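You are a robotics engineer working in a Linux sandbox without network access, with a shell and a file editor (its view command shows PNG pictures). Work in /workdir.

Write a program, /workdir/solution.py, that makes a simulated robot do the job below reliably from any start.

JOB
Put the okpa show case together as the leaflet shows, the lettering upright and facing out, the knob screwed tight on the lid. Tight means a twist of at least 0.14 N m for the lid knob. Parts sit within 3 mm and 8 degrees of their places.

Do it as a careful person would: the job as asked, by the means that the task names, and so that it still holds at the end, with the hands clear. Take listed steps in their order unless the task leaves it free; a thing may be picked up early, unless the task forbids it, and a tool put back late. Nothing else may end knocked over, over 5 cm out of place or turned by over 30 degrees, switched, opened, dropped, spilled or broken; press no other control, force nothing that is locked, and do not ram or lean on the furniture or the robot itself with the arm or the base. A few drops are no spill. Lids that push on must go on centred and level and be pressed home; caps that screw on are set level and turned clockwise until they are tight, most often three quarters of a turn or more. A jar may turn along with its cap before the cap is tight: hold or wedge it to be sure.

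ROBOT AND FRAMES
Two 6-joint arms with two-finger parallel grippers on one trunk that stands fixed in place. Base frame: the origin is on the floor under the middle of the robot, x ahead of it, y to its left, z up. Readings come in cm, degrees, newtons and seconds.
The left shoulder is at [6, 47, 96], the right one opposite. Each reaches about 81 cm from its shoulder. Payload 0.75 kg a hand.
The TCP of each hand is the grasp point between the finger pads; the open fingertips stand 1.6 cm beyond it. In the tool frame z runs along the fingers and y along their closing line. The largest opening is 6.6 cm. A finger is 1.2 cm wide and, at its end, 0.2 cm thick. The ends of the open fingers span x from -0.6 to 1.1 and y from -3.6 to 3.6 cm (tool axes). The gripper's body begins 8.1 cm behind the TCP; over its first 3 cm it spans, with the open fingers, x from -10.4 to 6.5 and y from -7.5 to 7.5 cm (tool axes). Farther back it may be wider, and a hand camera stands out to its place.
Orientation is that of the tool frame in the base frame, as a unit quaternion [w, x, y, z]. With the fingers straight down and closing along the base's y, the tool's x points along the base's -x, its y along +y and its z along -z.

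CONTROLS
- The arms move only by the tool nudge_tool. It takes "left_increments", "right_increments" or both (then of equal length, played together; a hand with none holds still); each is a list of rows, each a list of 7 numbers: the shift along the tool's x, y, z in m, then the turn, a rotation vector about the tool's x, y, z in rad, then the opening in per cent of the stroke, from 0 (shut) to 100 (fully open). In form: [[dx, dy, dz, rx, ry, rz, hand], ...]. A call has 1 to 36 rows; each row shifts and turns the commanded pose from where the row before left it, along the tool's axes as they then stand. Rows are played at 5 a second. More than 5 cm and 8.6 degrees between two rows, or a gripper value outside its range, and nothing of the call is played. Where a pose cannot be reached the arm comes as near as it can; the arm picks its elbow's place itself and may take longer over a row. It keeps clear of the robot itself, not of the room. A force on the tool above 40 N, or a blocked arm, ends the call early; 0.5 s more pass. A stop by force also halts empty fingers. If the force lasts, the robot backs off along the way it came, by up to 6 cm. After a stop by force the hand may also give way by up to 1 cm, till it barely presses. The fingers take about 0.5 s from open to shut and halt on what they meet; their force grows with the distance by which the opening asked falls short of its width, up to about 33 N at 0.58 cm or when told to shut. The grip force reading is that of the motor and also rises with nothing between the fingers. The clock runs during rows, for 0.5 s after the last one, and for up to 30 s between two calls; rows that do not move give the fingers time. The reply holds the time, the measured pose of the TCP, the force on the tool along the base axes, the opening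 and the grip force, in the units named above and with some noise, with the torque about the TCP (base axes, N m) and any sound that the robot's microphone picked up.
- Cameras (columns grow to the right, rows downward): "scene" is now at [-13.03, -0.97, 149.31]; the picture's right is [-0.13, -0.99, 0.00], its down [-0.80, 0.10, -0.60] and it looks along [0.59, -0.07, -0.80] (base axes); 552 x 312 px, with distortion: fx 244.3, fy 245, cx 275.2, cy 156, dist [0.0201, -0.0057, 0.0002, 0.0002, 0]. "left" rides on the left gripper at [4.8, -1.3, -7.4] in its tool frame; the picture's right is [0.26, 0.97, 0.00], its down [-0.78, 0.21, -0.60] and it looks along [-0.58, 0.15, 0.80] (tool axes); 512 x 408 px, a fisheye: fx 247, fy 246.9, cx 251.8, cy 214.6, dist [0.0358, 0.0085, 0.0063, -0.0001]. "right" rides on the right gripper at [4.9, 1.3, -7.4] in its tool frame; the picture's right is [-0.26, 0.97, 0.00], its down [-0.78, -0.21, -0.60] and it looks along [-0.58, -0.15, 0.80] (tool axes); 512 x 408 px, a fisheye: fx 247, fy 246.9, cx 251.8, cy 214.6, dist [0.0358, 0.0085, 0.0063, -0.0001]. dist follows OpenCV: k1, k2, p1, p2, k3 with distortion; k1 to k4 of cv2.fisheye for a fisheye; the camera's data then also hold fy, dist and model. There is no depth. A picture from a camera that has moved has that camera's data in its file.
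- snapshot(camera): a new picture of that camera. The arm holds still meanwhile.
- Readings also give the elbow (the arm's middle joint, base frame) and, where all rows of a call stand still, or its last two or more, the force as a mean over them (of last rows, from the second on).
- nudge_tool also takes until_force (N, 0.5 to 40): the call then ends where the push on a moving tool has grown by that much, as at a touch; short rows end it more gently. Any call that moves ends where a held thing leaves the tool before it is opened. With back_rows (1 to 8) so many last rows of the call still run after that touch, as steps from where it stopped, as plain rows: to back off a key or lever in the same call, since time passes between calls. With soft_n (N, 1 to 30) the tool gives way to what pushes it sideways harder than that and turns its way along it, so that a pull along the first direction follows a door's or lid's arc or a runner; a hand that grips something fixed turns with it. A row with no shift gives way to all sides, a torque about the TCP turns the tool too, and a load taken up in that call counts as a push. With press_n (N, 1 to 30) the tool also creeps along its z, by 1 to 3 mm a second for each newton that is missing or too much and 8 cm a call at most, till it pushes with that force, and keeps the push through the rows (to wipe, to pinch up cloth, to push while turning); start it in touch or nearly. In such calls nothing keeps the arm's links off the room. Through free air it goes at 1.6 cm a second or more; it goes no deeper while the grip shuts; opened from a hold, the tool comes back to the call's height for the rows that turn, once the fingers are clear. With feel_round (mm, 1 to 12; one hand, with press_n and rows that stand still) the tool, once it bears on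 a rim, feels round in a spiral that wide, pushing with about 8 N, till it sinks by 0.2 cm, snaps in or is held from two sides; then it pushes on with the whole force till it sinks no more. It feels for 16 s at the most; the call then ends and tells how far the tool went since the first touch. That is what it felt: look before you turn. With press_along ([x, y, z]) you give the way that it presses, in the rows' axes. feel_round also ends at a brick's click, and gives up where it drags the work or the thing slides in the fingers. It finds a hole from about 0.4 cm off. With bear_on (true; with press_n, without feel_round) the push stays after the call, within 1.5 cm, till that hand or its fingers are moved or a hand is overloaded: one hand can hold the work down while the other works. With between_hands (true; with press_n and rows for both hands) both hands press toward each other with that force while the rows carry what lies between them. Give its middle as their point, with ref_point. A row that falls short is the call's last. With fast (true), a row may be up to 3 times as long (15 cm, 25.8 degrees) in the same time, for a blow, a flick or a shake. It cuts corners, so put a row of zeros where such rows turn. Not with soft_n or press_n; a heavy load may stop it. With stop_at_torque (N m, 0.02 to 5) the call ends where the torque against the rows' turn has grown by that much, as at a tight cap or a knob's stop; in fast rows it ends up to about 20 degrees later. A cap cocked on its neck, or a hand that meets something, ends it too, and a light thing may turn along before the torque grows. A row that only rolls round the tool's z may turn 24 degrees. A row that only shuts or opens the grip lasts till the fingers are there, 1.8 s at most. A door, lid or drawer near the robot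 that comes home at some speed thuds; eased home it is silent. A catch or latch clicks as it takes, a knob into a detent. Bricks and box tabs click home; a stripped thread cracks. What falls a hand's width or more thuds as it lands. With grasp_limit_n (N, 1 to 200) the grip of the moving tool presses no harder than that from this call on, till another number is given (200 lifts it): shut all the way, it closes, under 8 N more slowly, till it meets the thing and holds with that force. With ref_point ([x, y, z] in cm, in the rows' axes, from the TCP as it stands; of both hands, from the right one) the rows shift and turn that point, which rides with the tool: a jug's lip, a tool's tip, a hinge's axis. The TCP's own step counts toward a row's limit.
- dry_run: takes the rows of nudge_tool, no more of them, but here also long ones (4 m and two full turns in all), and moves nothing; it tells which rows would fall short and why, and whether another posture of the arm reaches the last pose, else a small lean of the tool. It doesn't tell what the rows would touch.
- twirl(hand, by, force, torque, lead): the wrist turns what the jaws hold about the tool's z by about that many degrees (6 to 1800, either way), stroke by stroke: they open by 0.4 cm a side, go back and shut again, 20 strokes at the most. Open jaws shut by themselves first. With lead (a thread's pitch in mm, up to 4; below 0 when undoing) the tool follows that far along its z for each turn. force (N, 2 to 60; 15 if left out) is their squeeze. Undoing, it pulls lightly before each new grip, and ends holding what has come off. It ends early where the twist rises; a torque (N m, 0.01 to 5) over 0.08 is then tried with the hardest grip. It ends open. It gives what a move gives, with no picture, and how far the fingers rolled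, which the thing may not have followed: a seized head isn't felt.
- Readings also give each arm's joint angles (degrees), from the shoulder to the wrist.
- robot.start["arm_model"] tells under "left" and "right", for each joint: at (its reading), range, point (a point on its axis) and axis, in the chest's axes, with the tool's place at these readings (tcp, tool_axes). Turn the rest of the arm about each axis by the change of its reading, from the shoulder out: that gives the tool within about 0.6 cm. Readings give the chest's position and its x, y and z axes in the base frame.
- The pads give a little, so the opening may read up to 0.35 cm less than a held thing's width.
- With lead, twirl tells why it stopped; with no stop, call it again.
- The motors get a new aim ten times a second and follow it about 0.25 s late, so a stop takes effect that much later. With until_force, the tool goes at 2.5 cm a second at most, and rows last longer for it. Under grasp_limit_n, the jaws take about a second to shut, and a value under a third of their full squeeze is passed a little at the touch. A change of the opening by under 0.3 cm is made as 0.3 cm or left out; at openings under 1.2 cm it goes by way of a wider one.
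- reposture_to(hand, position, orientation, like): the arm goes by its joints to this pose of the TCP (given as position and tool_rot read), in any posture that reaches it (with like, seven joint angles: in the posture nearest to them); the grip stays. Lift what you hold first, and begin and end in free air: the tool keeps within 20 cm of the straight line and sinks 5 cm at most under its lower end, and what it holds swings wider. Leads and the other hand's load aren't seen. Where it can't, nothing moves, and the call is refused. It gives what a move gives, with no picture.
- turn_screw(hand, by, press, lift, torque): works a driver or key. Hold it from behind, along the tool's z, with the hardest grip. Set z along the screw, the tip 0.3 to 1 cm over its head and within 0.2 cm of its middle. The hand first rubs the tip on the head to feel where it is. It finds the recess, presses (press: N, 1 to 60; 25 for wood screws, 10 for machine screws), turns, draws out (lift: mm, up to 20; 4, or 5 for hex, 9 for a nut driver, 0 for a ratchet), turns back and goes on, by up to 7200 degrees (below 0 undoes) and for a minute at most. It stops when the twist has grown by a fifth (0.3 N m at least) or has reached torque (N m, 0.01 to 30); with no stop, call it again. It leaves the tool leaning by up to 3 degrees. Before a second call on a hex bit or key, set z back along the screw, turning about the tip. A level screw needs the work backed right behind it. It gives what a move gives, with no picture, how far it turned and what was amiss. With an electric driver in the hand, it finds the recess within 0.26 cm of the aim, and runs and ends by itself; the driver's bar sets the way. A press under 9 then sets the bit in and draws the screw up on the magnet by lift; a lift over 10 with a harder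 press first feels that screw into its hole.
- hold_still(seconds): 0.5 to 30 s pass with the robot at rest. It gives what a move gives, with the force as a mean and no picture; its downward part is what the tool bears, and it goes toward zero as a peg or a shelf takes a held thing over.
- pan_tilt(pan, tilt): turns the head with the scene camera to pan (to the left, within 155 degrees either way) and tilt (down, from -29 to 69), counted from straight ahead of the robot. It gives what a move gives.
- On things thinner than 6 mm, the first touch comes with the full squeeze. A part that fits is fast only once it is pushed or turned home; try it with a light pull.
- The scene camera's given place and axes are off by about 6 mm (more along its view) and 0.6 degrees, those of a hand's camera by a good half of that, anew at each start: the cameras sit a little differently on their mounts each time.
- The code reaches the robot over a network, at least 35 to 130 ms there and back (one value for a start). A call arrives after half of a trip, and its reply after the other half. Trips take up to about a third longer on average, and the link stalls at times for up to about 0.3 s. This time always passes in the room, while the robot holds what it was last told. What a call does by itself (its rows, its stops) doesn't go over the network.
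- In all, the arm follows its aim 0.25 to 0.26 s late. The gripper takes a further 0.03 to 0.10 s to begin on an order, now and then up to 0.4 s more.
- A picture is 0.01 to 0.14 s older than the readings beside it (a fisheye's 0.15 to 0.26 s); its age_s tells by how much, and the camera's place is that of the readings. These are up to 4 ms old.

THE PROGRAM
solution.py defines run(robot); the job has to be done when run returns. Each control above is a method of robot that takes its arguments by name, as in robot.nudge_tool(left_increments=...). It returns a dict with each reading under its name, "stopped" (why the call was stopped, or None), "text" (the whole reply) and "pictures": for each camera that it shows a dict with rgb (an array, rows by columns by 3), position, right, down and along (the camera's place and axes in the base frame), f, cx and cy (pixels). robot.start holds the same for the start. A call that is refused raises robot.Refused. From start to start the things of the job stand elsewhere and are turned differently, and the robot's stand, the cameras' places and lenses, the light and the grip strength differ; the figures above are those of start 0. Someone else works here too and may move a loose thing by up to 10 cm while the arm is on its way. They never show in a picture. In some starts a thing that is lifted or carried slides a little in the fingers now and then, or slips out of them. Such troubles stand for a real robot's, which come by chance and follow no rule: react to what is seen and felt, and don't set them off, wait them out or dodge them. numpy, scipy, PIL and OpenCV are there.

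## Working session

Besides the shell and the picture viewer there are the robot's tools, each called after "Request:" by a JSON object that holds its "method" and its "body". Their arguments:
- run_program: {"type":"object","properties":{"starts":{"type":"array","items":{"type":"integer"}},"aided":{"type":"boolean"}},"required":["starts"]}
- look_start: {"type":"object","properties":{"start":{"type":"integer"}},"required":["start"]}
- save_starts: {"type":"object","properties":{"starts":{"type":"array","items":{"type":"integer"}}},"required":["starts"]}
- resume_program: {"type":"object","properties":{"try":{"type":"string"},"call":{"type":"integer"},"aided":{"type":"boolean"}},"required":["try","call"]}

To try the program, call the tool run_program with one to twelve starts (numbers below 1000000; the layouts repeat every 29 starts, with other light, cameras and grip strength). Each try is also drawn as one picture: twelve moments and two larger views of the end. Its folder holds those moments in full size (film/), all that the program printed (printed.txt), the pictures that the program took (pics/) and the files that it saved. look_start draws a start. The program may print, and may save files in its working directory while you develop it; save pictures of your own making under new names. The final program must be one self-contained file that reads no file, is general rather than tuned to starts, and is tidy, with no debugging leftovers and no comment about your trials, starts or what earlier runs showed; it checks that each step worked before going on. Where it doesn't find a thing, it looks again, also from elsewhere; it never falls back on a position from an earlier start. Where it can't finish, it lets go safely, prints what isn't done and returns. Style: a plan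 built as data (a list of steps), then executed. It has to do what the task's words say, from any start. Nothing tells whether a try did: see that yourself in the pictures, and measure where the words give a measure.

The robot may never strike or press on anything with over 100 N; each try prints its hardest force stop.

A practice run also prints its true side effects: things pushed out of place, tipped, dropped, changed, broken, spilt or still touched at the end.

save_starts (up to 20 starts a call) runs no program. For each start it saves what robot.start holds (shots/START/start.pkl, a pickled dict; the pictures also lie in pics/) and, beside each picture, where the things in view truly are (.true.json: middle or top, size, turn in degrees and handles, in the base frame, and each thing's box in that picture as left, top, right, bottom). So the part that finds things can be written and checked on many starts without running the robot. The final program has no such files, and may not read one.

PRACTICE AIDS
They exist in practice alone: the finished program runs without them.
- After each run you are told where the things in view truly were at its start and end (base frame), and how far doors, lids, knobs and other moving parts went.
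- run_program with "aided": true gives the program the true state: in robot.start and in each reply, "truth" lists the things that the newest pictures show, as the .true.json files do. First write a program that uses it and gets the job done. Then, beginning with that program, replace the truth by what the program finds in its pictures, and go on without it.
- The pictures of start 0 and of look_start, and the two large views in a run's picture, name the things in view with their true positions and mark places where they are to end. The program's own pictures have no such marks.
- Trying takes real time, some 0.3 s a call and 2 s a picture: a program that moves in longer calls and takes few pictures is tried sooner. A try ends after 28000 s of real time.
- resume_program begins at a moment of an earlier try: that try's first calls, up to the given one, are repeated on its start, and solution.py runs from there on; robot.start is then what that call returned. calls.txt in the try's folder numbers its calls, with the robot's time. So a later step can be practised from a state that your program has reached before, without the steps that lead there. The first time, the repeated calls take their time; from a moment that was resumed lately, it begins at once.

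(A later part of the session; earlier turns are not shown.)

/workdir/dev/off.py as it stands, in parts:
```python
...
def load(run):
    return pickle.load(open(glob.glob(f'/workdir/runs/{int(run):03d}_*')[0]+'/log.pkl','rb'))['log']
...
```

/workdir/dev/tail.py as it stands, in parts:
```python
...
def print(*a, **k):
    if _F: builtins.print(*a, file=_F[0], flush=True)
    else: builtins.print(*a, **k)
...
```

```bash
cd /workdir; cat src/c8_job.py src/c9_skills.py
```

```text
# ------------------------------------------------------------------------------------------ the job

class Part(Thing):
    def __init__(self, world, name, parent, local, covariance, kind):
        super().__init__(world, name, parent, local, covariance, kind.shape)
        self.kind, self.seat = kind, None


@dataclass
class Transfer:
    """How a part gets to its seat: directly, or by way of a pose at which it changes hands or grasps."""
    part: Part
    base: Thing
    seat: np.ndarray
    pick: Hold
    place: Hold
    cost: float
    relay: np.ndarray | None = None


RESTING = spread(0.6, 0.6, 0.02, 0.03, 0.03, 3)


class Workshop(Robot):
    """The robot with what it knows of the table, and its ways of moving about there."""

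    def __init__(self, link):
        super().__init__(link)
        world = self.world
        self.table = Thing(world, 'table', None, shift(z=74), spread(0.001, 0.001, 0.4, 0.05, 0.05, 0.001), Shape([], [TABLE], []))
        self.plinth = Thing(world, 'plinth', self.table, np.eye(4), RESTING, plinth_shape())
        self.leaflet = Thing(world, 'leaflet', self.table, np.eye(4), RESTING, leaflet_shape())
        self.boards = [Thing(world, name, self.table, np.eye(4), RESTING, board_shape(rack))
                       for name, rack in (('post board', POST_RACK), ('pane board', PANE_RACK))]
        post, short, long = post_kind(), pane_kind(SHORT_PANE), pane_kind(LONG_PANE)
        self.posts = [Part(world, 'post', self.boards[0], stand, spread(0.05, 0.05, 0.02, 0.3, 0.3, 1), post) for stand in POST_STANDS]
        self.lettered, *self.short_panes, self.plain = self.panes = [
            Part(world, name, self.boards[1], stand, spread(0.15, 0.05, 0.02, 0.5, 0.05, 0.3), kind) for name, kind, stand
            in zip(('lettered pane', 'short pane', 'short pane', 'plain pane'), (long, short, short, long), PANE_STANDS)]
        self.frame, self.lid, self.knob = [Part(world, name, self.table, np.eye(4), RESTING, kind) for name, kind
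                                           in (('top frame', frame_kind()), ('lid', lid_kind()), ('knob', knob_kind()))]
        self.parts = self.posts + self.panes + [self.frame, self.lid, self.knob]

    def other(self, arm):
        return self.left if arm is self.right else self.right

    def space(self, without=(), arm=None):
        """Everything that stands about, and the given arm with what it holds."""
        things = [self.table, self.plinth, self.leaflet, *self.boards, *self.parts]
        boxes = [box for thing in things if thing not in without and not isinstance(thing.parent, Arm) for box in boxes_of(thing)]
        beside = [(board.pose, block(22, 22, 0, height, 21, (gap + 22) * side))
                  for board, side in zip(self.boards, (1, -1)) for gap, height in ((17, 5), (22, 13))]
        if arm is not None:
            boxes += arm_boxes(arm) + (boxes_of(arm.held) if arm.held and arm.held not in without else [])
        return Space(boxes + beside + [(np.eye(4), PLATFORM)])

    def home(self, arm):
        return shift(30, 40 * arm.side, 106) @ pointing(-25 * arm.side, 10)

    def travel(self, arm, goal, without=()):
        """Goes to a true tool pose by a clear way; the other arm steps aside if it has to."""
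        other, load = self.other(arm), None if arm.held is None else apply(arm.held.local, arm.held.shape.points(2.0))
        opening = arm.opening if arm.held else max(arm.opening, arm.grip * STROKE / 100)
        if other.held is None and Space(arm_boxes(other)).room(arm, [arm.posture(goal)], opening, load)[0] < 4:
            self.park(other)
        try:
            waypoints = route(arm, goal, self.space(without, other), opening, load)
        except Trouble:
            if other.held or apart(other.pose, self.home(other))[0] < 5:
                raise
            self.park(other)
            waypoints = route(arm, goal, self.space(without, other), opening, load)
        self.follow({arm: [q for leg in zip(waypoints, waypoints[1:]) for q in paced(leg, arm.side, 2.5 if arm.held else 3.5)]})

    def park(self, arm):
        waypoints = route(arm, self.home(arm), self.space(arm=self.other(arm)), arm.opening)
        self.follow({arm: [q for leg in zip(waypoints, waypoints[1:]) for q in paced(leg, arm.side)]})

    def holds(self, part, rest, rise, space, drops=(0.0,), leans=(0.0,), grasps=None):
        """All holds on a part at a resting pose, by arm and grasp."""
        found = {}
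        for arm, (i, (grasp, _)), lean in itertools.product(self.arms, enumerate(part.kind.grasps), leans):
            if (grasps is None or grasps(grasp)) and not (lean and (arm, i) in found and found[arm, i].cost < 1.5):
                way = hold(arm, part.kind, grasp, rest, rise, space, drops, turn('x', lean))
                if way is not None and ((arm, i) not in found or way.cost < found[arm, i].cost):
                    found[arm, i] = way
        return found

    def transfers(self, part, base, seats):
        """The best way to bring a part to one of its seats, given in the frame of the base."""
        kind, space = part.kind, self.space([part])
        costs = [cost for _, cost in kind.grasps]
        picks = self.holds(part, part.pose, kind.stand_depth + 1, space, leans=kind.leans)
        places = [(seat, key, place) for seat in seats
                  for key, place in self.holds(part, base.pose @ seat, kind.seat_depth + HOVER, space, kind.drops).items()]
        options = [Transfer(part, base, seat, picks[key], place, costs[key[1]] + picks[key].cost + place.cost)
                   for seat, key, place in places if key in picks]
        best = min(options, key=lambda option: option.cost, default=None)
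        relays = [(RELAY_COST + 0.6 * costs[i] + pick.cost + costs[key[1]] + place.cost, i, key[1], seat, pick, place)
                  for (arm, i), pick in picks.items() for seat, key, place in places if arm is not key[0]]
        shares, tries = {}, 0
        for cost, i, k, seat, pick, place in sorted(relays, key=lambda relay: relay[0]):
            if tries > 40 or (best is not None and best.cost < cost):
                break
            if i not in shares:
                shares[i] = sharing(kind, pick.grasp)
            if shares[i][k]:
                tries, at = tries + 1, meeting(kind, pick, place, space)
                if at is not None:
                    return Transfer(part, base, seat, pick, place, cost, at)
        return best

    def goal_for_plinth(self):
        def raised(seat, kind):
            return shift(z=kind.seat_depth + HOVER) @ seat

        lid_seat = FRAME_SEAT @ LID_SEAT
        jobs = [(post.kind.grasps, raised(seat, post.kind), 1, RELAY_COST) for post, seat in zip(self.posts, POST_SEATS)]
        jobs += [(pane.kind.grasps, raised(seat, pane.kind), -1, RELAY_COST)
                 for pane, seat in zip(self.short_panes + [self.plain, self.lettered], SHORT_SEATS + LONG_SEATS)]
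        jobs += [(self.frame.kind.grasps, raised(FRAME_SEAT, self.frame.kind), 1, np.inf),
                 ([(grasp, 2 * cost) for grasp, cost in self.lid.kind.grasps], raised(lid_seat, self.lid.kind), -1, np.inf),
                 (upright(self.knob.kind.grasps)[:1], raised(lid_seat @ KNOB_SEAT, self.knob.kind), 1, 0.7)]
        return work_place(self.plinth, self.boards, jobs + 2 * jobs[-1:])


class Assembler(Workshop):
    """The skills: looking, fetching, handing over and setting in."""

    def regard(self, arm, *focus):
        """One picture, matched first to the large things and then to those in focus; returns what was seen."""
        large = [thing for thing in (self.plinth, self.frame, *self.boards) if not isinstance(thing.parent, Arm)]
        return self.look(arm, large + [thing for thing in focus if thing not in large])

    def watch(self, arm, points, busy, normal=None):
        """Brings an arm's camera to where it sees these points, clear of the other arm's coming tool poses."""
        worker, points = self.other(arm), np.array(points)
        boxes = [box for tool in busy for box in arm_boxes(worker, worker.posture(tool))]
        spaces, target = (self.space(arm=worker), Space(boxes)), points.mean(0)
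        solids = [planes for member in self.world.members if member is not arm for planes in member.solids()]
        fingers = [ConvexHull(finger_corners(STROKE, side)).equations for side in (1, -1)]
        toward = heading(pose(np.c_[target - shoulder(arm.side), Y, Z]))
        options = []
        for tool in [arm.pose] + [shift(*target) @ pointing(toward + swing, tilt) @ shift(2, 0, -distance)
                                  for swing in range(-80, 81, 20) for tilt in (15, 30, 45, 60, 72) for distance in (13, 18, 24, 31)]:
            cost = strain(arm, arm.posture(tool))[0] if stretch(tool, arm.side) < REACH else np.inf
            if np.isfinite(cost):
                eye, local = (tool @ arm.camera.local)[:3, 3], apply(inv(tool), points)
                ahead = unit(apply(inv(arm.camera.local), local))[:, 2] > np.cos(np.radians(44))
                seen = ahead & ~hidden(points, eye, solids) & ~hidden(local, arm.camera.local[:3, 3], fingers)
                aslant = 0 if normal is None else 3 * max(0.0, 0.8 - abs(unit(eye - target) @ normal))
                options.append((aslant + 0.3 * cost + np.linalg.norm(eye - target) / 20 + 3 * (1 - seen.mean()) + 0.15 * bool(options), tool))
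        arm.grip = 100.0
        for _, tool in sorted(options, key=lambda option: option[0]):
            if min(space.room(arm, [arm.posture(tool)], STROKE)[0] for space in spaces) > 3:
                if apart(tool, arm.pose)[0] > 0.5 or arm.opening < STROKE - 0.5:
                    self.travel(arm, tool)
                return

    def settle(self, arm, goal, tolerance):
        for _ in range(4):
            distance, angle = apart(arm.pose, goal)
            if distance < tolerance and angle < 6 * tolerance:
                break
            self.glide(arm, goal, 0.8)

    def holding(self, arm, part):
        return abs(arm.opening - part.kind.width + 0.08) < min(0.35, part.kind.width / 2)

    def approach(self, part, way):
        """Brings the open fingers round a part, looking as they near it."""
        arm = way.arm
        arm.grip = 100 * part.kind.opening / STROKE
        self.travel(arm, way.tool(part.pose) @ way.exit)
        self.regard(arm, part)
        self.glide(arm, way.tool(part.pose) @ exp(0.4 * log(way.exit)))
        self.regard(arm, part)
        self.settle(arm, way.tool(part.pose), 0.2)
        print('  at grasp', D6(way.tool(part.pose), arm.pose), S6(self.world.doubt(arm, part)))  # DEV

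    def grab(self, part, way):
        arm, kind = way.arm, part.kind
        self.approach(part, way)
        self.set_grip(arm, 0)
        if not self.holding(arm, part):
            raise Trouble(f'the fingers shut to {arm.opening:.2f} cm on the {part.name}')
        self.world.attach(part, arm)
        self.world.loosen(part, spread(0.04, 0.5, 0.04, 3, 0.7, 3), inv(part.local))
        self.world.fuse(arm, part, way.grasp, np.diag([0, 0.03 ** -2, 0, 1, 0, 1] * np.r_[1, 1, 1, [np.radians(kind.give) ** -2] * 3]))
        arm.held = part

    def recheck(self, arm, viewers, doubt=1.0):
        """Makes sure that the part is still in hand, and measures anew how it sits there."""
        part = arm.held
        if not self.holding(arm, part):
            raise Trouble(f'the {part.name} has slipped out')
        before = part.local  # DEV
        self.world.loosen(part, spread(0.1, 0.01, 0.15, part.kind.give, 1.5, 0.3) * doubt ** 2, inv(part.local))
        for viewer in viewers:
            self.regard(viewer, *self.guides(part), part)
        print('  in hand moved', D6(inv(before), inv(part.local)), S6(self.world.doubt(arm, part)), arm.opening)  # DEV

    def guides(self, part):
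        """The parts that are already built in and that this one meets."""
        meets = self.posts if part in self.panes + [self.frame] else [self.lid] if part is self.knob else []
        return [other for other in meets if other.seat is not None]

    def fetch(self, part, way):
        self.grab(part, way)
        self.glide(way.arm, way.arm.pose @ inv(way.grasp) @ shift(z=part.kind.stand_depth + 1) @ way.grasp, 0.5)
        self.recheck(way.arm, [way.arm])

    def release(self, arm, width, way):
        self.set_grip(arm, width)
        arm.held = None
        self.glide(arm, arm.pose @ way)

    def hand_over(self, move):
        giver = move.pick.arm
        self.travel(giver, move.relay @ inv(move.part.local))
        self.recheck(giver, [giver])
        self.grab(move.part, replace(move.place, exit=EXITS[0]))
        self.release(giver, move.part.kind.opening, EXITS[0])
        self.recheck(move.place.arm, self.arms)

    def target(self, move):
        """The pose of the seat, shifted to where the tops of the posts that guide the part truly stand."""
        seat = move.base.pose @ move.seat
        feet, errors = apply(seat, np.c_[move.part.kind.feet, np.zeros(len(move.part.kind.feet))]), []
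        for post in self.guides(move.part):
            top, due = (apply(at, [0, 0, POST_LENGTH]) for at in (post.pose, post.parent.pose @ post.seat))
            if post in self.posts and np.linalg.norm((feet - due)[:, :2], axis=1).min() < 2:
                errors.append((top - due) * [1, 1, 0])
        return shift(*np.mean(errors, 0)) @ seat if errors else seat

    def tool_for(self, move, height):
        return shift(z=height) @ self.target(move) @ inv(move.part.local)

    def misfit(self, move):
        """How far the part's feet are beside their places, and how high the highest is above its own."""
        feet = np.c_[move.part.kind.feet, np.zeros(len(move.part.kind.feet))]
        errors = apply(inv(self.target(move)) @ move.part.pose, feet) - feet
        return np.abs(errors[:, :2]).max(), errors[:, 2].max()

    def press(self, arm, goal, step=0.4, **options):
        return self.play({arm: arm.aims(arm.line(goal, step, 2))}, **options)

    def push(self, move, height, step):
        """Lowers the part toward this height over its seat; what it meets may shove the case a little."""
        self.press(move.place.arm, self.tool_for(move, height), step)
        self.world.loosen(self.plinth, spread(0.2, 0.2, 0, 0, 0, 0.7))

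    def enter(self, move, viewers):
        """Holds the part over its seat and dips it; tells whether it went in or landed on the rim."""
        arm, depth = move.place.arm, move.part.kind.seat_depth
        self.glide(arm, self.tool_for(move, depth + 0.7), 0.4)
        self.recheck(arm, viewers, 0.5)
        for _ in range(5):
            self.glide(arm, self.tool_for(move, depth + 0.35), 0.3)
            print('   line', D6(self.target(move), move.part.pose))  # DEV
            if self.misfit(move)[0] < 0.13:
                break
        self.push(move, depth - 1.2, 0.35)
        print('  felt', D6(self.target(move), move.part.pose), '%.2f' % (self.misfit(move)[1] - depth), arm.force)  # DEV
        if self.misfit(move)[1] > depth - 0.25:
            return False
        self.recheck(arm, viewers[::-1][:1], 1.5)
        print('  dip', D6(self.target(move), move.part.pose), '%.2f' % (self.misfit(move)[1] - depth), arm.force)  # DEV
        return self.misfit(move)[1] < depth - 0.52

    def insert(self, move):
        part, arm, depth = move.part, move.place.arm, move.part.kind.seat_depth
        helper, seat = self.other(arm), self.target(move)
        self.travel(arm, self.tool_for(move, depth + HOVER))
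        busy = [self.tool_for(move, height) @ way for height in (0, depth / 2, depth) for way in (np.eye(4), move.place.exit)]
        self.watch(helper, apply(seat, part.kind.sights), busy, seat[:3, 1] if part in self.panes else None)
        self.recheck(arm, (arm, helper), 2.0)
        if not any(self.enter(move, (arm, helper)) for _ in range(10)):
            raise Trouble(f'the {part.name} does not go in')
        for height in [height for height in (10.5, 7, 3) if move.place.drop < height < depth] + [move.place.drop - 0.7]:
            self.push(move, height, 0.6)
            print('  down', height, D6(self.target(move), part.pose), arm.force)  # DEV

    def let_go(self, move):
        part, arm = move.part, move.place.arm
        self.press(arm, arm.pose)
        self.release(arm, part.kind.opening, move.place.exit)
        self.world.put(part, move.base, move.seat, spread(0.1, 0.1, 0.3, 1, 1, 1))
        seen = [part in self.regard(viewer, part) for viewer in (self.other(arm), arm)]
        print('  left', seen, D6(move.seat, part.local), S6(self.world.doubt(part, move.base)))  # DEV
        part.seat = move.seat
        self.world.put(part, move.base, move.seat, spread(0.04, 0.04, 0.02, 0.2, 0.2, 0.5))

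    def twirl(self, arm, **options):
        reply = self.take(self.link.twirl(hand=arm.name, **options))
        arm.anchor()
        return reply

    def tighten(self):
        knob = self.knob
        ways = self.holds(knob, knob.pose, 0, self.space([knob]), grasps=lambda grasp: grasp[2, 2] < -0.999).values()
        if not ways:
            raise Trouble('the knob is out of reach from above')
        way = min(ways, key=lambda option: option.cost + abs(option.arm.posture(option.tool(knob.pose))[5]) / 200)
        self.approach(knob, way)
        for _ in range(2):
            reply = self.twirl(way.arm, by=1080, torque=0.22, lead=1.0)
            print('twirl', reply['text'], tr(self.link, knob))  # DEV
        self.glide(way.arm, way.arm.pose @ way.exit)
        self.world.loosen(knob, spread(0.03, 0.03, 0.3, 0, 0, 0))
        self.world.loosen(self.plinth, spread(0.2, 0.2, 0, 0, 0, 3))
        self.regard(way.arm, self.lid, knob)
        print('screwed', P6(knob.local), P6(self.plinth.pose))  # DEV

    def fit(self, parts, base, seats):
        """Brings the handiest of these parts to the handiest of these seats."""
        moves = [move for move in (self.transfers(part, base, seats) for part in parts if part.seat is None) if move]
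        if not moves:
            raise Trouble(f'no way to bring the {parts[0].name} to its place')
        move = min(moves, key=lambda option: option.cost)
        print(describe(move))  # DEV
        self.fetch(move.part, move.pick)
        if move.relay is not None:
            self.hand_over(move)
        self.insert(move)
        self.let_go(move)
        return move

    def socket_grips(self):
        """For each arm a tool pose, in the plinth's frame, with the shut fingers' tip at the mouth of a socket."""
        space, options = self.space([self.plinth]), {}
        for arm, corner in itertools.product(self.arms, CORNERS):
            mouth = self.plinth.pose @ shift(*SOCKET_AT * corner, PLINTH_TOP)
            toward = heading(pose(np.c_[mouth[:3, 3] - shoulder(arm.side), Y, Z]))
            for tilt, swing in itertools.product(range(10, 41, 5), (0, -20, 20)):
                tool = shift(*mouth[:3, 3]) @ pointing(toward + swing, tilt) @ shift(-0.35, 0, -1.56)
                postures = [arm.posture(shift(z=height) @ tool) for height in (-1, 5)]
                cost = strain(arm, postures).max() + (tilt / 25) ** 2 + abs(swing) / 100
                if stretch(shift(z=5) @ tool, arm.side) < REACH and space.room(arm, postures, 0).min() > 0:
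                    options.setdefault(arm, []).append((cost, corner, tool))
        pairs = sorted(itertools.product(*[options.get(arm, []) for arm in self.arms]), key=lambda pair: pair[0][0] + pair[1][0])
        for (_, corner, left), (_, other, right) in pairs:
            if corner != other and Space(gripper_boxes(left, 0)).hand_room([right], 0)[0] > 3:
                return {self.left: inv(self.plinth.pose) @ left, self.right: inv(self.plinth.pose) @ right}
        raise Trouble('the plinth is out of reach')

    def draw_plinth(self, goal):
        plinth, grips = self.plinth, self.socket_grips()
        for arm, grip in grips.items():
            arm.grip = 0.0
            self.travel(arm, shift(z=5) @ plinth.pose @ grip)
            for height in (1.5, 0.6):
                self.regard(arm)
                self.glide(arm, shift(z=height) @ plinth.pose @ grip, 0.6)
            self.press(arm, plinth.pose @ grip @ shift(z=1.1))
        tools = {arm: arm.pose for arm in grips}
        tips = {arm: apply(inv(plinth.pose) @ arm.pose, [0.35, 0, 1]) for arm in grips}
        self.play({arm: arm.aims([arm.posture(shift(*apply(at, tips[arm]) - apply(plinth.pose, tips[arm])) @ tools[arm])
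                                  for at in between(plinth.pose, goal, 0.8, 2)]) for arm in grips})
        self.world.put(plinth, self.table, inv(self.table.pose) @ goal, RESTING)
        self.follow({arm: arm.line(shift(z=4) @ arm.pose @ shift(z=-2)) for arm in grips})
        for arm in grips:
            self.regard(arm)
```

```bash
cd /workdir; cat dev/common.py dev/e2.py dev/tail.py dev/lv.py dev/calls.py dev/replay.py dev/off.py dev/b8.py
```

```text
def truths(o):
    out=[]
    for t in o.get('truth') or []:
        if 'size' in t and not any(u['name']==t['name'] and u['centre']==t['centre'] for u in out): out.append(t)
    return out
def aided_things(r):
    w=r.world;T=truths(r.link.start);table=Thing(w,'table',None,shift(0,0,74),spread(.001,.001,.05,.01,.01,.01))
    out={}
    def add(n,t,sh,yaw=0): out[n]=Thing(w,n,table,flat(*t['centre'][:2],t['foot_top_z'][0]-74,t['yaw']+yaw),spread(.05,.05,.05,.05,.05,.4),sh)
    g=lambda n:[t for t in T if t['name']==n]
    for n,k,sh in(('plinth','show case plinth',plinth_shape()),('frame','top frame',frame_shape()),('lid','show case lid',lid_shape()),('knob','lid knob',knob_shape()),('front','lettered pane',pane_shape(LONG_PANE)),('back','long plain pane',pane_shape(LONG_PANE))):
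        if g(k): add(n,g(k)[0],sh)
    for i,t in enumerate(sorted(g('corner post'),key=lambda t:t['centre'][1])): add(f'post{i}',t,post_shape())
    for i,t in enumerate(sorted(g('short pane'),key=lambda t:t['centre'][0])): add(f'short{i}',t,pane_shape(SHORT_PANE))
    out['table']=table
    return out
def jgo(r,arm,*tools):
    for t in tools: assert stretch(t,arm.side)<59.8,(stretch(t,arm.side),P6(t))
    r.follow({arm:paced([inverse(arm.read,arm.side)]+[arm.posture(t) for t in tools],arm.side)})
def at(x,y,z,az=0,tilt=0,roll=0): return shift(x,y,z)@pointing(az,tilt,roll)
def settle(r,arm,goal,n=3,tol=.12):
    for i in range(n):
        d=D6(goal,arm.pose)
        if np.linalg.norm(d[:3])<tol and np.linalg.norm(d[3:])<.6: break
        r.glide(arm,goal,.7)
    print('  settle',arm.name,i,D6(goal,arm.pose))
def r2(d): d=np.radians(d);return np.array([[np.cos(d),-np.sin(d)],[np.sin(d),np.cos(d)]])
def aided_init(j,T,tight=False):
    g=lambda n:[t for t in T if t['name']==n];w=j.world;cov=spread(.1,.1,.02,.03,.03,.6)
    ps=sorted(g('corner post'),key=lambda t:t['centre'][1]);ya=ps[0]['yaw']
    L=np.mean([p['centre'][:2] for p in ps],0)-r2(ya)@[12.55,1.5];w.put(j.boards[0],j.table,flat(*L,0,ya),cov)
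    p=g('lettered pane')[0];yb=p['yaw']+90;R=np.array(p['centre'][:2])-r2(yb)@[3.6,0];w.put(j.boards[1],j.table,flat(*R,0,yb),cov)
    for n,x in(('show case plinth',j.plinth),('top frame',j.frame),('show case lid',j.lid),('lid knob',j.knob)):
        t=g(n)[0];w.put(x,j.table,flat(*t['centre'][:2],t['foot_top_z'][0]-74,t['yaw']),cov)
    w.put(j.leaflet,j.table,flat((L[0]+R[0])/2+21,(L[1]+R[1])/2,0,0)@turn('y',LEAFLET_LEAN),cov)
def describe(t):
    if t is None: return 'NONE'
    def gs(h):
        g=h.grasp;return '%s tilt %.0f%s at %s c%.1f%s'%(h.arm.name[0],np.degrees(np.arccos(-g[2,2].clip(-1,1))),'^' if g[2,0]>.01 else '',np.round(g[:3,3],1),h.cost,' drop %.0f'%h.drop if h.drop else '')
    return '%-13s cost %.1f seat %s | '%(t.part.name,t.cost,np.round(t.seat[:2,3],1))+gs(t.pick)+(' c%.1f d%.0f'%(t.place.cost,t.place.drop) if t.relay is None else ' => '+gs(t.place)+' via %s'%np.round(P6(t.relay)[[0,1,5]]))
def tr(link,part):
    T=[u for u in truths(link.last) if part.name.split()[-1] in u['name'] and 'board' not in u['name']]
    T=sorted(T,key=lambda u:np.linalg.norm(np.array(u['centre'][:2])-part.pose[:2,3]))[:1]
    return [{k:v for k,v in u.items() if k not in('box','size')} for u in T]
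def main(link):
    j=Assembler(link);L,R=j.arms;w=j.world
    for a in j.arms: j.follow({a:paced([a.joints,a.posture(at(a.pose[0,3],a.pose[1,3],106)),a.posture(j.home(a))],a.side)})
    o=link.snapshot(camera='scene');aided_init(j,truths(o));j.regard(None)
    for a in j.arms:
        j.regard(a);j.travel(a,at(38,22*a.side,100,-35*a.side,15));j.regard(a)
    g=j.goal_for_plinth();j.draw_plinth(g);print('plinth',P6(g),P6(j.plinth.pose));checkpoint(j)
    far=lambda seats,side:sorted(seats,key=lambda s:-np.linalg.norm((g@s)[:3,3]-shoulder(side)))
    def do(*a):
        m=j.fit(*a);print('  truth',tr(link,m.part),P6(m.part.pose));checkpoint(j)
    for seat in far(POST_SEATS,1): do(j.posts,j.plinth,[seat])
    for p,seat in zip(j.short_panes,far(SHORT_SEATS,-1)): do([p],j.plinth,[seat,seat@HALF_TURN])
    o,f=far(LONG_SEATS,-1)
    do([j.plain],j.plinth,[o,o@HALF_TURN]);do([j.lettered],j.plinth,[f])
    do([j.frame],j.plinth,[FRAME_SEAT,FRAME_SEAT@HALF_TURN])
    do([j.lid],j.frame,[LID_SEAT,LID_SEAT@HALF_TURN])
    do([j.knob],j.lid,[KNOB_SEAT@turn('z',a) for a in range(0,360,72)])
    j.tighten()
    for a in j.arms: j.park(a)


# ---- development harness
import pickle, time, os, traceback
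np.set_printoptions(precision=2, suppress=True, linewidth=190)
class Logged:
    def __init__(s, r):
        s.r = r; s.start = r.start; s.Refused = r.Refused; s.log = [('start', {}, r.start)]; s.truth = {}; s.note(r.start)
    def note(s, o):
        s.last = o
        for t in o.get('truth') or []: pass
    def __getattr__(s, n):
        def f(**k):
            o = getattr(s.r, n)(**k); s.log.append((n, k, o)); s.note(o)
            odd = [l for l in o['text'].split('\n') if not l.startswith(('t:', 'left_', 'right_', 'chest', 'head')) and 'allow a turn' not in l]
            if odd and n != 'snapshot' and VERBOSE: print('  !!', len(s.log) - 1, n, o['stopped'], odd)
            return o
        return f
VERBOSE = True
SEEN = []
def _seen(self, picture, camera, thing, result, good):
    n = len(LINK.log) - 1
    if result is None:
        SEEN.append((n, camera.name, thing.name, None, None, good)); return
    SEEN.append((n, camera.name, thing.name, picture.project(apply(inv(result.camera), result.probe.point)), result.found, good))
    if VERBOSE > 1 or not good: print('   see', n, camera.name, thing.name, '%.2f %d' % (result.share, result.count), good)
World.seen = _seen
def P6(m):
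    return np.r_[m[:3, 3], Rotation.from_matrix(m[:3, :3]).as_euler('ZYX', degrees=True)[::-1]]
def D6(a, b):
    c = log(inv(a) @ b); return np.r_[c[:3], np.degrees(c[3:])]
def S6(c):
    return np.sqrt(np.diag(c)) * [1, 1, 1, 57.3, 57.3, 57.3]
import builtins
_F = []
def print(*a, **k):
    if _F: builtins.print(*a, file=_F[0], flush=True)
    else: builtins.print(*a, **k)
def run(robot):
    global LINK
    _F.append(open('dev.txt', 'w'))
    LINK = Logged(robot)
    try: main(LINK)
    except Exception as e: print(traceback.format_exc()); builtins.print(len(LINK.log) - 1, repr(e)[:150])
    finally: pickle.dump(dict(log=LINK.log, seen=SEEN), open('log.pkl', 'wb'))

import sys, io, types
class _U(pickle.Unpickler):
    def find_class(s, m, n): return globals()[n] if m == 'sol' else super().find_class(m, n)
def checkpoint(j):
    mod = sys.modules.setdefault('sol', types.ModuleType('sol'))
    for n, c in list(globals().items()):
        if isinstance(c, type) and c.__module__ in (__name__, 'sol'): c.__module__ = 'sol'; setattr(mod, n, c)
    link, j.link = j.link, None
    n = len(link.log) - 1 + getattr(j, 'base_call', 0)
    pickle.dump(j, open(f'state{n}.pkl', 'wb')); j.link = link
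    print('CHECKPOINT', n)
def restore(link, blob, n):
    import base64, zlib
    j = _U(io.BytesIO(zlib.decompress(base64.b85decode(blob)))).load(); j.link = link; j.base_call = n
    return j
"""lv.py RUN cols scale [-o] call[:x0,y0,x1,y1] ...  (hand pictures turned by 180)"""
import sys,pickle,cv2,numpy as np; sys.path.insert(0,'/workdir/dev')
from sheet import sheet
import glob
run=sys.argv[1]
if not run.startswith('runs'): run=glob.glob(f'/workdir/runs/{int(run):03d}_*')[0]
D=pickle.load(open(run+'/log.pkl','rb'));log=D['log']
args=sys.argv[4:];ov='-o' in args;args=[a for a in args if a!='-o']
if not args: print([(i,k['camera'][0]) for i,(n,k,o) in enumerate(log) if n=='snapshot']);sys.exit()
ims=[];sc=float(sys.argv[3])
for a in args:
    i,_,box=a.partition(':');i=int(i);n,k,o=log[i];cam=k['camera'];im=o['pictures'][cam]['rgb'].copy();H,W=im.shape[:2]
    if cam!='scene': im=im[::-1,::-1].copy()
    x0,y0,x1,y1=map(int,box.split(',')) if box else (0,0,W,H)
    s=sc if not box else sc*512/(x1-x0)
    im=cv2.resize(im[y0:y1,x0:x1],None,fx=s,fy=s,interpolation=cv2.INTER_CUBIC if s>1 else cv2.INTER_AREA)
    if ov:
        for m,c,t,uv,f,good in D['seen']:
            if m==i and uv is not None:
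                if cam!='scene': uv=np.array([W-1,H-1])-uv
                for u,g in zip((uv-[x0,y0]+.5)*s-.5,f): cv2.circle(im,(int(u[0]+.5),int(u[1]+.5)),1,((0,255,0) if good else (255,255,0)) if g else (255,0,0),-1)
    cv2.putText(im,f'{i}{cam[0]}',(3,14),0,.5,(255,255,0));ims.append(im)
sheet(ims,'/workdir/pics/a.png',int(sys.argv[2]),1)
import sys,pickle,glob,numpy as np
run=glob.glob(f'/workdir/runs/{int(sys.argv[1]):03d}_*{sys.argv[2]}')[0];log=pickle.load(open(run+'/log.pkl','rb'))['log']
for i in range(int(sys.argv[3]),min(int(sys.argv[4])+1,len(log))):
    n,k,o=log[i]
    if n=='snapshot': print(i,'snap',k['camera']);continue
    s=f"{i} {n[:6]} t{o['t']:.0f} "
    for a in('left','right'):
        m=len(k.get(a+'_increments',[]))
        if m or k.get('hand')==a: s+=f"{a[0]}{m} p{np.round(o[a+'_position'],1).tolist()} f{o[a+'_contact_force']} tq{o[a+'_ft_torque']} o{o[a+'_opening']} g{o[a+'_gripper_force']} "
    print(s,[l[:150] for l in o['text'].split('\n') if not l.startswith(('t:','left_','right_','chest','head')) and 'allow a turn' not in l] or '')
"""replay.py RUNDIR : exact offline replay of a run, recording every match -> /tmp/rec_RUN.pkl"""
import sys,pickle,os,io,contextlib,numpy as np
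run=sys.argv[1];log=pickle.load(open(f'/workdir/runs/{run}/log.pkl','rb'))['log']
os.makedirs('/tmp/rp'+run,exist_ok=True);os.chdir('/tmp/rp'+run)
G={'__name__':'sol'};import types;m=types.ModuleType('sol');sys.modules['sol']=m;G=m.__dict__
exec(compile(open(f'/workdir/runs/{run}/solution.py').read(),'solution.py','exec'),G)
class R:
    Refused=RuntimeError;start=log[0][2];i=0
    def __getattr__(s,n):
        def f(**k):
            s.i+=1;assert log[s.i][0]==n,(s.i,n,log[s.i][0]);return log[s.i][2]
        return f
r=R();rec=[];orig=G['match'];W=G['World'];om=W.measure;cur={}
def measure(self,picture,camera,thing,*a,**k):
    cur.update(cam=camera.name,thing=thing.name,parent=thing.parent.name,pose=thing.pose,campose=camera.pose);return om(self,picture,camera,thing,*a,**k)
def match(picture,shape,guess,cov,solids):
    o=orig(picture,shape,guess,cov,solids)
    rec.append(dict(cur,n=r.i,guess=guess,cov=cov,solids=solids,res=None if o is None else (o.camera,o.share,o.count,o.information)));return o
W.measure=measure;G['match']=match
with contextlib.redirect_stdout(io.StringIO()) as out: G['run'](r)
print(run,r.i,len(log)-1,out.getvalue()[-200:]);pickle.dump(rec,open(f'/tmp/rec_{run}.pkl','wb'))
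"""offline helpers: exec the development build and walk a log"""
import glob,pickle,sys,os
os.chdir('/workdir');sys.path.insert(0,'/workdir/dev')
_src=''.join(open(f).read() for f in sorted(glob.glob('src/c*.py'))+['dev/common.py','dev/tail.py'])
open('/tmp/lib.py','w').write(_src);sys.path.insert(0,'/tmp')
import lib
from lib import *
from builtins import print
from sheet import sheet
def load(run):
    return pickle.load(open(glob.glob(f'/workdir/runs/{int(run):03d}_*')[0]+'/log.pkl','rb'))['log']
class Fake:
    Refused=Exception
    def __init__(s,start): s.start=start;s.log=[0]
def offline(log):
    lib.LINK=Fake(log[0][2]);lib.VERBOSE=0;World.seen=lambda *a:None
    return Robot(lib.LINK)
def overlay(pic,C,shape,solids=(),scale=2,box=None,col=(0,255,0),img=None,spacing=3):
    if img is None: img=cv2.resize(pic.rgb.astype(np.uint8),None,fx=scale,fy=scale,interpolation=cv2.INTER_CUBIC)
    p=probes(shape,C,pic,solids,spacing)
    if p is not None:
        for u in (pic.project(apply(inv(C),p.point))+.5)*scale-.5: cv2.circle(img,(int(u[0]+.5),int(u[1]+.5)),0 if scale<3 else 1,col,-1)
    return img
def dims(make,d,views,its=8,sd=.15,verbose=True):
    """views: (picture, C, cov, other solids)"""
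    d=np.array(d,float);d0=d.copy()
    for it in range(its):
        H=np.eye(len(d))/sd**2;g=-(d-d0)/sd**2;sh=make(d);st=[];out=[]
        for pic,C,cov,sol in views:
            so=sol+[box_planes(*b) for b in sh.screens]
            m=match(pic,sh,C,cov,so)
            if m is None or m.count<10: out.append(None);continue
            out.append(m);p=m.probe;px,n,offs,G,L=scan(pic,m.camera,p,3);e,q=nearest_edges(offs,G,L)
            t=np.array([np.linalg.norm(x-sh.edges[k].start)/np.linalg.norm(sh.edges[k].end-sh.edges[k].start) for x,k in zip(p.point,p.edge)])
            def pr(s,x):
                P=np.array([s.edges[k].start*(1-u)+s.edges[k].end*u for k,u in zip(p.edge,t)]);return (pic.project(apply(inv(m.camera@exp(x)),P))*n).sum(1)
            b=pr(sh,np.zeros(6));Jd=np.array([pr(make(d+1e-4*v),np.zeros(6))-b for v in np.eye(len(d))]).T/1e-4;Jc=np.array([pr(sh,1e-5*v)-b for v in np.eye(6)]).T/1e-5
            w=np.minimum(1,8/np.bincount(p.edge)[p.edge])*q**2/(1+(e/(1.5 if it<3 else .7))**2)**2/.3**2;pri=np.linalg.inv(cov)
            Hc=Jc.T@(Jc*w[:,None])+pri;Xc=Jc.T@(Jd*w[:,None])
            H+=Jd.T@(Jd*w[:,None])-Xc.T@np.linalg.solve(Hc,Xc);g+=Jd.T@(w*e)-Xc.T@np.linalg.solve(Hc,Jc.T@(w*e)-pri@log(inv(C)@m.camera))
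            st.append((m.share,np.sqrt(np.mean(e[m.found]**2))))
        d=d+np.linalg.solve(H,g)
        if verbose and it in(0,its-2,its-1): print(np.round(d,3).tolist(),np.mean(st,0),len(st))
    print(' sd',np.round(np.sqrt(np.diag(np.linalg.inv(H))),3).tolist());return d,out
import sys,time;sys.path.insert(0,'/workdir/dev')
from off import *
from layouts import truth
for i in map(int,sys.argv[1:]):
    t0=time.time();s=pickle.load(open(f'shots/{i}/start.pkl','rb'));offline([(0,0,s)]);j=Workshop(lib.LINK);aided_init(j,truth(i));w=j.world
    g=j.goal_for_plinth();print('==',i,P6(j.plinth.pose)[[0,1,5]],'->',P6(g)[[0,1,5]],end=' ');j.plinth.local=inv(j.table.pose)@g
    def do(opts,base):
        t=min([o for o in opts if o],key=lambda o:o.cost,default=None)
        if os.environ.get('V'): print('\n  ',describe(t),end='')
        else: print('NONE' if t is None else '%s%.1f%s'%(t.part.name[0],t.cost,'R' if t.relay is not None else ''),end=' ')
        if t: t.part.parent=base;t.part.local=t.seat;t.part.seat=t.seat
        return t
    far=lambda seats,side:sorted(seats,key=lambda s:-np.linalg.norm((g@s)[:3,3]-shoulder(side)))
    for seat in far(POST_SEATS,1): do([j.transfers(p,j.plinth,[seat]) for p in j.posts if p.seat is None],j.plinth)
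    for p,seat in zip(j.short_panes,far(SHORT_SEATS,-1)): do([j.transfers(p,j.plinth,[seat,seat@HALF_TURN])],j.plinth)
    a=j.transfers(j.lettered,j.plinth,LONG_SEATS);o=[s for s in LONG_SEATS if a is None or s is not a.seat][0]
    do([j.transfers(j.plain,j.plinth,[o,o@HALF_TURN])],j.plinth)
    if a: do([j.transfers(j.lettered,j.plinth,[a.seat])],j.plinth)
    else: print('NONE')
    do([j.transfers(j.frame,j.plinth,[FRAME_SEAT,FRAME_SEAT@HALF_TURN])],j.plinth);j.frame.parent=j.plinth;j.frame.local=FRAME_SEAT
    do([j.transfers(j.lid,j.frame,[LID_SEAT,LID_SEAT@HALF_TURN])],j.frame);j.lid.parent=j.frame;j.lid.local=LID_SEAT
    do([j.transfers(j.knob,j.lid,[KNOB_SEAT@turn('z',a) for a in range(0,360,72)])],j.lid)
    sp=j.space([j.knob]);up=lambda g:g[2,2]<-.999
    H=j.holds(j.knob,j.lid.pose@KNOB_SEAT,2.6,sp,grasps=up)
    print('screw',{a.name[0]:round(float(min([h.cost for k,h in H.items() if k[0] is a],default=99)),1) for a in j.arms},' t %.0f'%(time.time()-t0),flush=True)
```

```bash
cd /workdir; for s in 5 11 15 9; do echo "=== $s"; grep -n -A28 "^knob" runs/012_start$s/dev.txt | grep -v "^[0-9]*-   line" | cut -c1-260 | tail -n 22; grep -A14 "^twirl" runs/012_start$s/dev.txt | grep -v -E "^(left_|right_|chest|head)" | cut -c1-420; done
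```

```text
=== 5
242-  in hand moved [ 0.01 -0.   -0.01 -0.18 -0.38  0.03] [0.03 0.02 0.05 0.82 0.52 0.83] 3.17
243-   see 400 right camera top frame 0.08 11 False
244-   see 400 right camera lid 0.42 71 False
245-   see 400 right camera knob 0.00 0 False
246-  in hand moved [-0.   -0.    0.   -0.12  0.09 -0.08] [0.03 0.02 0.05 0.68 0.46 0.68] 3.17
248-  felt [-0.02  0.3   0.04  0.86  0.2   0.23] -0.66 [ 2.2 -1.4  6.8]
249-   see 403 right camera top frame 0.10 14 False
250-   see 403 right camera lid 0.43 72 False
251-  in hand moved [-0.01  0.   -0.48  0.52  1.1  -0.02] [0.12 0.02 0.09 1.14 0.75 0.82] 3.17
252-  dip [-0.15  0.15 -0.37  1.76  1.03  0.23] -1.07 [ 2.2 -1.4  6.8]
253-  down -0.7 [-0.04  0.02 -0.4   0.14  0.31  0.03] [-4.1  5.  -0.5]
254-   see 408 right camera top frame 0.10 14 False
255-  left [True, True] [-0.11  0.33 -0.17  0.19 -0.83  0.46] [0.04 0.04 0.03 0.51 0.56 0.93]
256-  truth [{'name': 'lid knob', 'centre': [42.2, -4.8, 94.7], 'yaw': -179.0, 'tilt': 0, 'foot_top_z': [93.5, 95.9]}] [ 42.23  -4.79  93.44   0.03   0.16 179.93]
257-CHECKPOINT 409
258-  at grasp [-0.03  0.01 -0.07 -0.07 -0.13 -0.15] [0.05 0.1  0.1  0.21 0.27 0.54]
259-  !! 416 twirl None ['fingers rolled: 452.0', 'strokes: 7']
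260-twirl t: 734.0
261-left_position: [29.56, 39.74, 106.65]
262-left_tool_rot: [0.11, 0.161, 0.979, -0.056]
263-left_contact_force: [0.1, -0.5, -0.8]
264-left_mean force: [0.1, -0.29, 0.28]
twirl t: 734.0
--
twirl t: 794.5
=== 11
193-  in hand moved [ 0.06 -0.01 -0.02  0.61  0.27  2.49] [0.04 0.02 0.05 1.09 1.12 1.14] 3.15
194-   see 335 right camera post board 0.50 4 False
195-  in hand moved [-0.05 -0.01 -0.05  0.18  0.71  0.28] [0.04 0.02 0.05 0.68 0.67 0.9 ] 3.15
196-   see 338 right camera plinth 0.40 36 False
197-   see 338 right camera post board 0.50 4 False
198-   see 338 right camera knob 0.43 10 False
199-  in hand moved [-0.01  0.   -0.    0.17 -0.24  0.15] [0.04 0.02 0.05 0.67 0.83 0.77] 3.15
201-  felt [ 0.23 -0.19  0.69 -0.73 -1.09 -0.02] -0.01 [ 0.7  0.5 15. ]
202-   see 343 right camera plinth 0.39 36 False
203-   see 343 right camera post board 0.50 4 False
204-  in hand moved [-0.02  0.   -0.02 -0.25  0.37 -0.17] [0.03 0.01 0.05 0.49 0.57 0.67] 3.15
207-  felt [ 0.2  -0.29  0.65 -0.89 -1.31  0.06] -0.05 [ 2.1 -1.5  3.5]
208-   see 348 left camera lid 0.14 13 False
209-   see 349 right camera plinth 0.25 25 False
210-   see 349 right camera top frame 0.38 55 False
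211-   see 349 right camera post board 0.33 3 False
212-   see 349 right camera lid 0.11 21 False
213-  in hand moved [ 0.02 -0.01  0.   -0.67 -0.11 -0.04] [0.03 0.01 0.05 0.46 0.53 0.61] 3.15
216-  felt [ 0.    0.09  0.04 -0.3  -0.34  0.45] -0.66 [ 1.9 -1.7  3.1]
217-   see 353 right camera plinth 0.42 37 False
218-   see 353 right camera post board 0.50 4 False
219-  in hand moved [-0.06 -0.    0.05  3.08 -1.72 -0.09] [0.09 0.02 0.07 1.57 0.9  0.75] 3.15
twirl t: 671.6
--
twirl t: 759.6
=== 15
172-  in hand moved [  0.23  -0.04   0.63   3.86 -19.97   3.51] [0.04 0.02 0.04 0.98 0.24 1.14] 3.12
173-   see 321 left camera top frame 0.20 12 False
174-  in hand moved [ 0.02  0.01  0.01  0.46 -0.37  0.22] [0.04 0.01 0.04 0.89 0.23 0.73] 3.12
176-  felt [ 0.07  0.05  0.14  0.06 -0.52  0.11] -0.56 [-0.4 -0.3  3.7]
177-  in hand moved [-0.07 -0.   -0.06 -2.58  0.53 -0.03] [0.08 0.02 0.08 1.7  0.78 0.86] 3.12
178-  dip [ 0.08  0.03  0.04 -1.58 -0.91 -1.72] -0.66 [-0.4 -0.3  3.7]
179-  down -0.7 [ 0.22 -0.    0.   -0.51 -1.21  0.08] [ 2.2 -2.2  4.3]
180-  left [True, True] [ 0.03 -0.01  0.07 -0.5   0.12 -0.24] [0.03 0.03 0.01 0.35 0.36 0.9 ]
181-  truth [{'name': 'lid knob', 'centre': [39.1, -8.1, 94.7], 'yaw': -80.0, 'tilt': 0, 'foot_top_z': [93.5, 95.9]}] [ 39.17  -8.08  93.49   0.1    0.04 -75.87]
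182-CHECKPOINT 331
183-  at grasp [-0.1   0.07 -0.12  0.03  0.22 -0.1 ] [0.06 0.09 0.07 0.2  0.27 0.52]
184-  !! 339 twirl None ['fingers rolled: 424.0', 'strokes: 6']
185-twirl t: 650.6
186-left_position: [29.74, 40.46, 106.18]
187-left_tool_rot: [0.097, 0.204, 0.974, -0.004]
188-left_contact_force: [0.9, 0.2, -0.3]
189-left_mean force: [0.46, 0.02, -0.1]
190-left_ft_torque: [0.01, 0.0, -0.05]
191-left_opening: 5.43
192-left_gripper_force: 0.0
193-left_joint angles: [15.7, -28.8, 0.0, 117.6, -0.4, 80.1, -7.9]
194-left_elbow: [-2.9, 49.49, 125.19]
twirl t: 650.6
--
twirl t: 713.3
=== 9
210-  in hand moved [-0.01 -0.01 -0.02 -0.78 -0.15 -0.52] [0.03 0.02 0.05 0.53 0.66 0.91] 3.3
211-   see 360 left camera post board 1.00 9 False
212-   see 361 right camera plinth 0.02 2 False
213-  in hand moved [ 0.01 -0.   -0.01  0.5   0.1  -0.23] [0.03 0.02 0.05 0.46 0.58 0.75] 3.3
217-  felt [-0.02  0.14 -0.07 -0.11 -0.25  0.2 ] -0.77 [ 0.3 -0.8  9.4]
218-   see 366 right camera plinth 0.01 1 False
219-  in hand moved [ 0.02  0.    0.12 -1.31  0.01  0.06] [0.08 0.02 0.07 0.69 0.63 0.87] 3.3
220-  dip [-0.05  0.1   0.05 -1.35  0.16  0.1 ] -0.65 [ 0.3 -0.8  9.4]
221-  down -0.7 [-0.02  0.11  0.04 -0.78 -0.51  0.28] [-1.1  1.9  6.6]
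222-   see 371 right camera plinth 0.05 4 False
223-  left [True, True] [-0.09 -0.11  0.    0.17 -0.22 -0.11] [0.02 0.02 0.01 0.38 0.42 0.88]
224-  truth [{'name': 'lid knob', 'centre': [39.3, 8.2, 94.7], 'yaw': 2.0, 'tilt': 0, 'foot_top_z': [93.5, 95.9]}] [39.28  8.28 93.4   0.24 -0.14  3.26]
225-CHECKPOINT 372
226-  at grasp [-0.04 -0.05 -0.05  0.08 -0.31  0.12] [0.06 0.01 0.06 0.19 0.26 0.52]
227-  !! 379 twirl None ['fingers rolled: 870.0', 'strokes: 6']
228-twirl t: 680.7
229-left_position: [39.58, 8.28, 94.09]
230-left_tool_rot: [-0.014, 0.975, -0.221, 0.002]
231-left_contact_force: [0.8, -0.9, 0.6]
232-left_mean force: [0.98, -1.38, 0.89]
233-left_ft_torque: [-0.02, -0.04, 0.07]
234-left_opening: 6.6
twirl t: 680.7
--
twirl t: 780.1
```

View /workdir/start0/pics/000_scene.png

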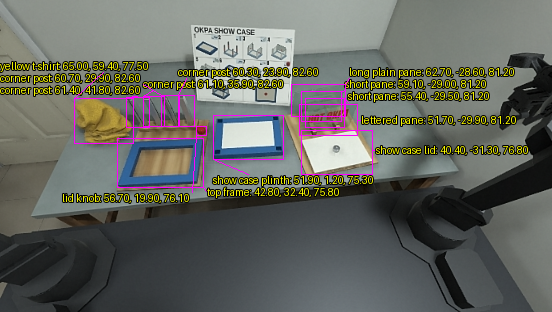

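```bash
cd /workdir; cat > dev/tw.py <<'E'
import sys,pickle,glob
for s in sys.argv[2:]:
    log=pickle.load(open(glob.glob(f'runs/{int(sys.argv[1]):03d}_start{s}')[0]+'/log.pkl','rb'))['log']
    for i,(n,k,o) in enumerate(log):
        if n=='twirl':
            h=k['hand'];print(s,i,k,'t',o['t'],o['stopped'],o[h+'_position'],o[h+'_ft_torque'],o[h+'_opening'],o[h+'_joint angles'][-1],[l for l in o['text'].split('\n') if not l.startswith(('t:','left_','right_','chest','head'))],[k for k in o if not k.startswith(('left','right'))])
            print('     ',[{k:v for k,v in u.items() if k not in('box','size')} for u in o.get('truth') or [] if 'knob' in u['name']][:1])
E
python3 dev/tw.py 12 5 11 15 9; for s in 5 11 15 9; do tail -n 3 runs/012_start$s/dev.txt | cut -c1-250; done; ls runs/012_start5; cat runs/012_start5/printed.txt | tail -20
```

```text
5 416 {'hand': 'right', 'by': 1080, 'torque': 0.22, 'lead': 1.0} t 734.0 None [42.59, -5.32, 95.47] [0.0, 0.02, 0.06] 6.6 145.1 ['fingers rolled: 452.0', 'strokes: 7'] ['stopped', 'text', 't', 'chest position', 'chest axes', 'head pan, tilt', 'fingers rolled', 'strokes', 'truth', 'pictures']
      [{'name': 'lid knob', 'centre': [42.2, -4.7, 94.6], 'yaw': 94.0, 'tilt': 0, 'foot_top_z': [93.4, 95.8]}]
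5 417 {'hand': 'right', 'by': 1080, 'torque': 0.22, 'lead': 1.0} t 794.5 None [41.95, -5.27, 93.66] [-0.04, 0.0, -0.02] 6.6 154.0 ['fingers rolled: 219.0', 'strokes: 3'] ['stopped', 'text', 't', 'chest position', 'chest axes', 'head pan, tilt', 'fingers rolled', 'strokes', 'truth', 'pictures']
      [{'name': 'lid knob', 'centre': [42.1, -4.8, 94.5], 'yaw': -122.0, 'tilt': 0, 'foot_top_z': [93.3, 95.7]}]
11 365 {'hand': 'left', 'by': 1080, 'torque': 0.22, 'lead': 1.0} t 671.6 None [38.99, 4.57, 95.32] [0.0, -0.07, 0.0] 6.54 -156.3 ['fingers rolled: 411.0', 'strokes: 5'] ['stopped', 'text', 't', 'chest position', 'chest axes', 'head pan, tilt', 'fingers rolled', 'strokes', 'truth', 'pictures']
      [{'name': 'lid knob', 'centre': [39.0, 4.8, 94.6], 'yaw': -70.0, 'tilt': 0, 'foot_top_z': [93.4, 95.8]}]
11 366 {'hand': 'left', 'by': 1080, 'torque': 0.22, 'lead': 1.0} t 759.6 None [39.47, 4.42, 93.45] [-0.01, 0.02, -0.03] 6.54 -143.6 ['fingers rolled: 351.0', 'strokes: 6'] ['stopped', 'text', 't', 'chest position', 'chest axes', 'head pan, tilt', 'fingers rolled', 'strokes', 'truth', 'pictures']
      [{'name': 'lid knob', 'centre': [39.2, 4.6, 94.5], 'yaw': -49.0, 'tilt': 0, 'foot_top_z': [93.3, 95.7]}]
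15 339 {'hand': 'right', 'by': 1080, 'torque': 0.22, 'lead': 1.0} t 650.6 None [39.32, -8.27, 94.99] [0.01, -0.05, 0.06] 6.57 147.1 ['fingers rolled: 424.0', 'strokes: 6'] ['stopped', 'text', 't', 'chest position', 'chest axes', 'head pan, tilt', 'fingers rolled', 'strokes', 'truth', 'pictures']
      [{'name': 'lid knob', 'centre': [39.2, -8.0, 94.6], 'yaw': -139.0, 'tilt': 0, 'foot_top_z': [93.4, 95.8]}]
15 340 {'hand': 'right', 'by': 1080, 'torque': 0.22, 'lead': 1.0} t 713.3 None [39.37, -8.61, 94.48] [-0.03, 0.03, 0.02] 4.9 144.6 ['fingers rolled: 812.0', 'strokes: 6'] ['stopped', 'text', 't', 'chest position', 'chest axes', 'head pan, tilt', 'fingers rolled', 'strokes', 'truth', 'pictures']
      [{'name': 'lid knob', 'centre': [39.1, -8.2, 94.4], 'yaw': 135.0, 'tilt': 0, 'foot_top_z': [93.2, 95.6]}]
9 379 {'hand': 'left', 'by': 1080, 'torque': 0.22, 'lead': 1.0} t 680.7 None [39.58, 8.28, 94.09] [-0.02, -0.04, 0.07] 6.6 -155.8 ['fingers rolled: 870.0', 'strokes: 6'] ['stopped', 'text', 't', 'chest position', 'chest axes', 'head pan, tilt', 'fingers rolled', 'strokes', 'truth', 'pictures']
      [{'name': 'lid knob', 'centre': [39.4, 8.4, 94.5], 'yaw': -142.0, 'tilt': 0, 'foot_top_z': [93.3, 95.7]}]
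9 380 {'hand': 'left', 'by': 1080, 'torque': 0.22, 'lead': 1.0} t 780.1 the twist at the wrist rose to the torque asked for [39.31, 8.38, 93.33] [-0.09, 0.0, -0.1] 6.58 -22.9 ['fingers rolled: 580.0', 'strokes: 7', 'stopped: the twist at the wrist rose to the torque asked for'] ['stopped', 'text', 't', 'chest position', 'chest axes', 'head pan, tilt', 'fingers rolled', 'strokes', 'truth', 'pictures']
      [{'name': 'lid knob', 'centre': [39.3, 8.4, 94.3], 'yaw': 6.0, 'tilt': 0, 'foot_top_z': [93.1, 95.5]}]
fingers rolled: 219.0
strokes: 3 [{'name': 'lid knob', 'centre': [42.1, -4.8, 94.5], 'yaw': -122.0, 'tilt': 0, 'foot_top_z': [93.3, 95.7]}]
screwed [ 0.    0.02  2.96 -0.03  0.05  0.15] [42.15 -4.88 73.96 -0.    0.01 -0.74]
fingers rolled: 351.0
strokes: 6 [{'name': 'lid knob', 'centre': [39.2, 4.6, 94.5], 'yaw': -49.0, 'tilt': 0, 'foot_top_z': [93.3, 95.7]}]
screwed [ 0.05  0.04  2.82  0.   -0.04 71.76] [ 39.13   4.81  73.88  -0.01  -0.04 -93.04]
fingers rolled: 812.0
strokes: 6 [{'name': 'lid knob', 'centre': [39.1, -8.2, 94.4], 'yaw': 135.0, 'tilt': 0, 'foot_top_z': [93.2, 95.6]}]
screwed [  0.05   0.03   2.9    0.05   0.02 -71.77] [39.25 -8.22 74.   -0.01  0.01 -5.  ]
strokes: 7
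stopped: the twist at the wrist rose to the torque asked for [{'name': 'lid knob', 'centre': [39.3, 8.4, 94.3], 'yaw': 6.0, 'tilt': 0, 'foot_top_z': [93.1, 95.5]}]
screwed [ 0.05 -0.09  2.46 -0.02 -0.14  0.12] [  39.23    8.34   73.9    -0.03    0.05 -175.53]
calls.txt
dev.txt
film
film.png
log.pkl
pics
printed.txt
solution.py
state122.pkl
state150.pkl
state193.pkl
state225.pkl
state257.pkl
state26.pkl
state285.pkl
state355.pkl
state382.pkl
state409.pkl
state66.pkl
state96.pkl
```

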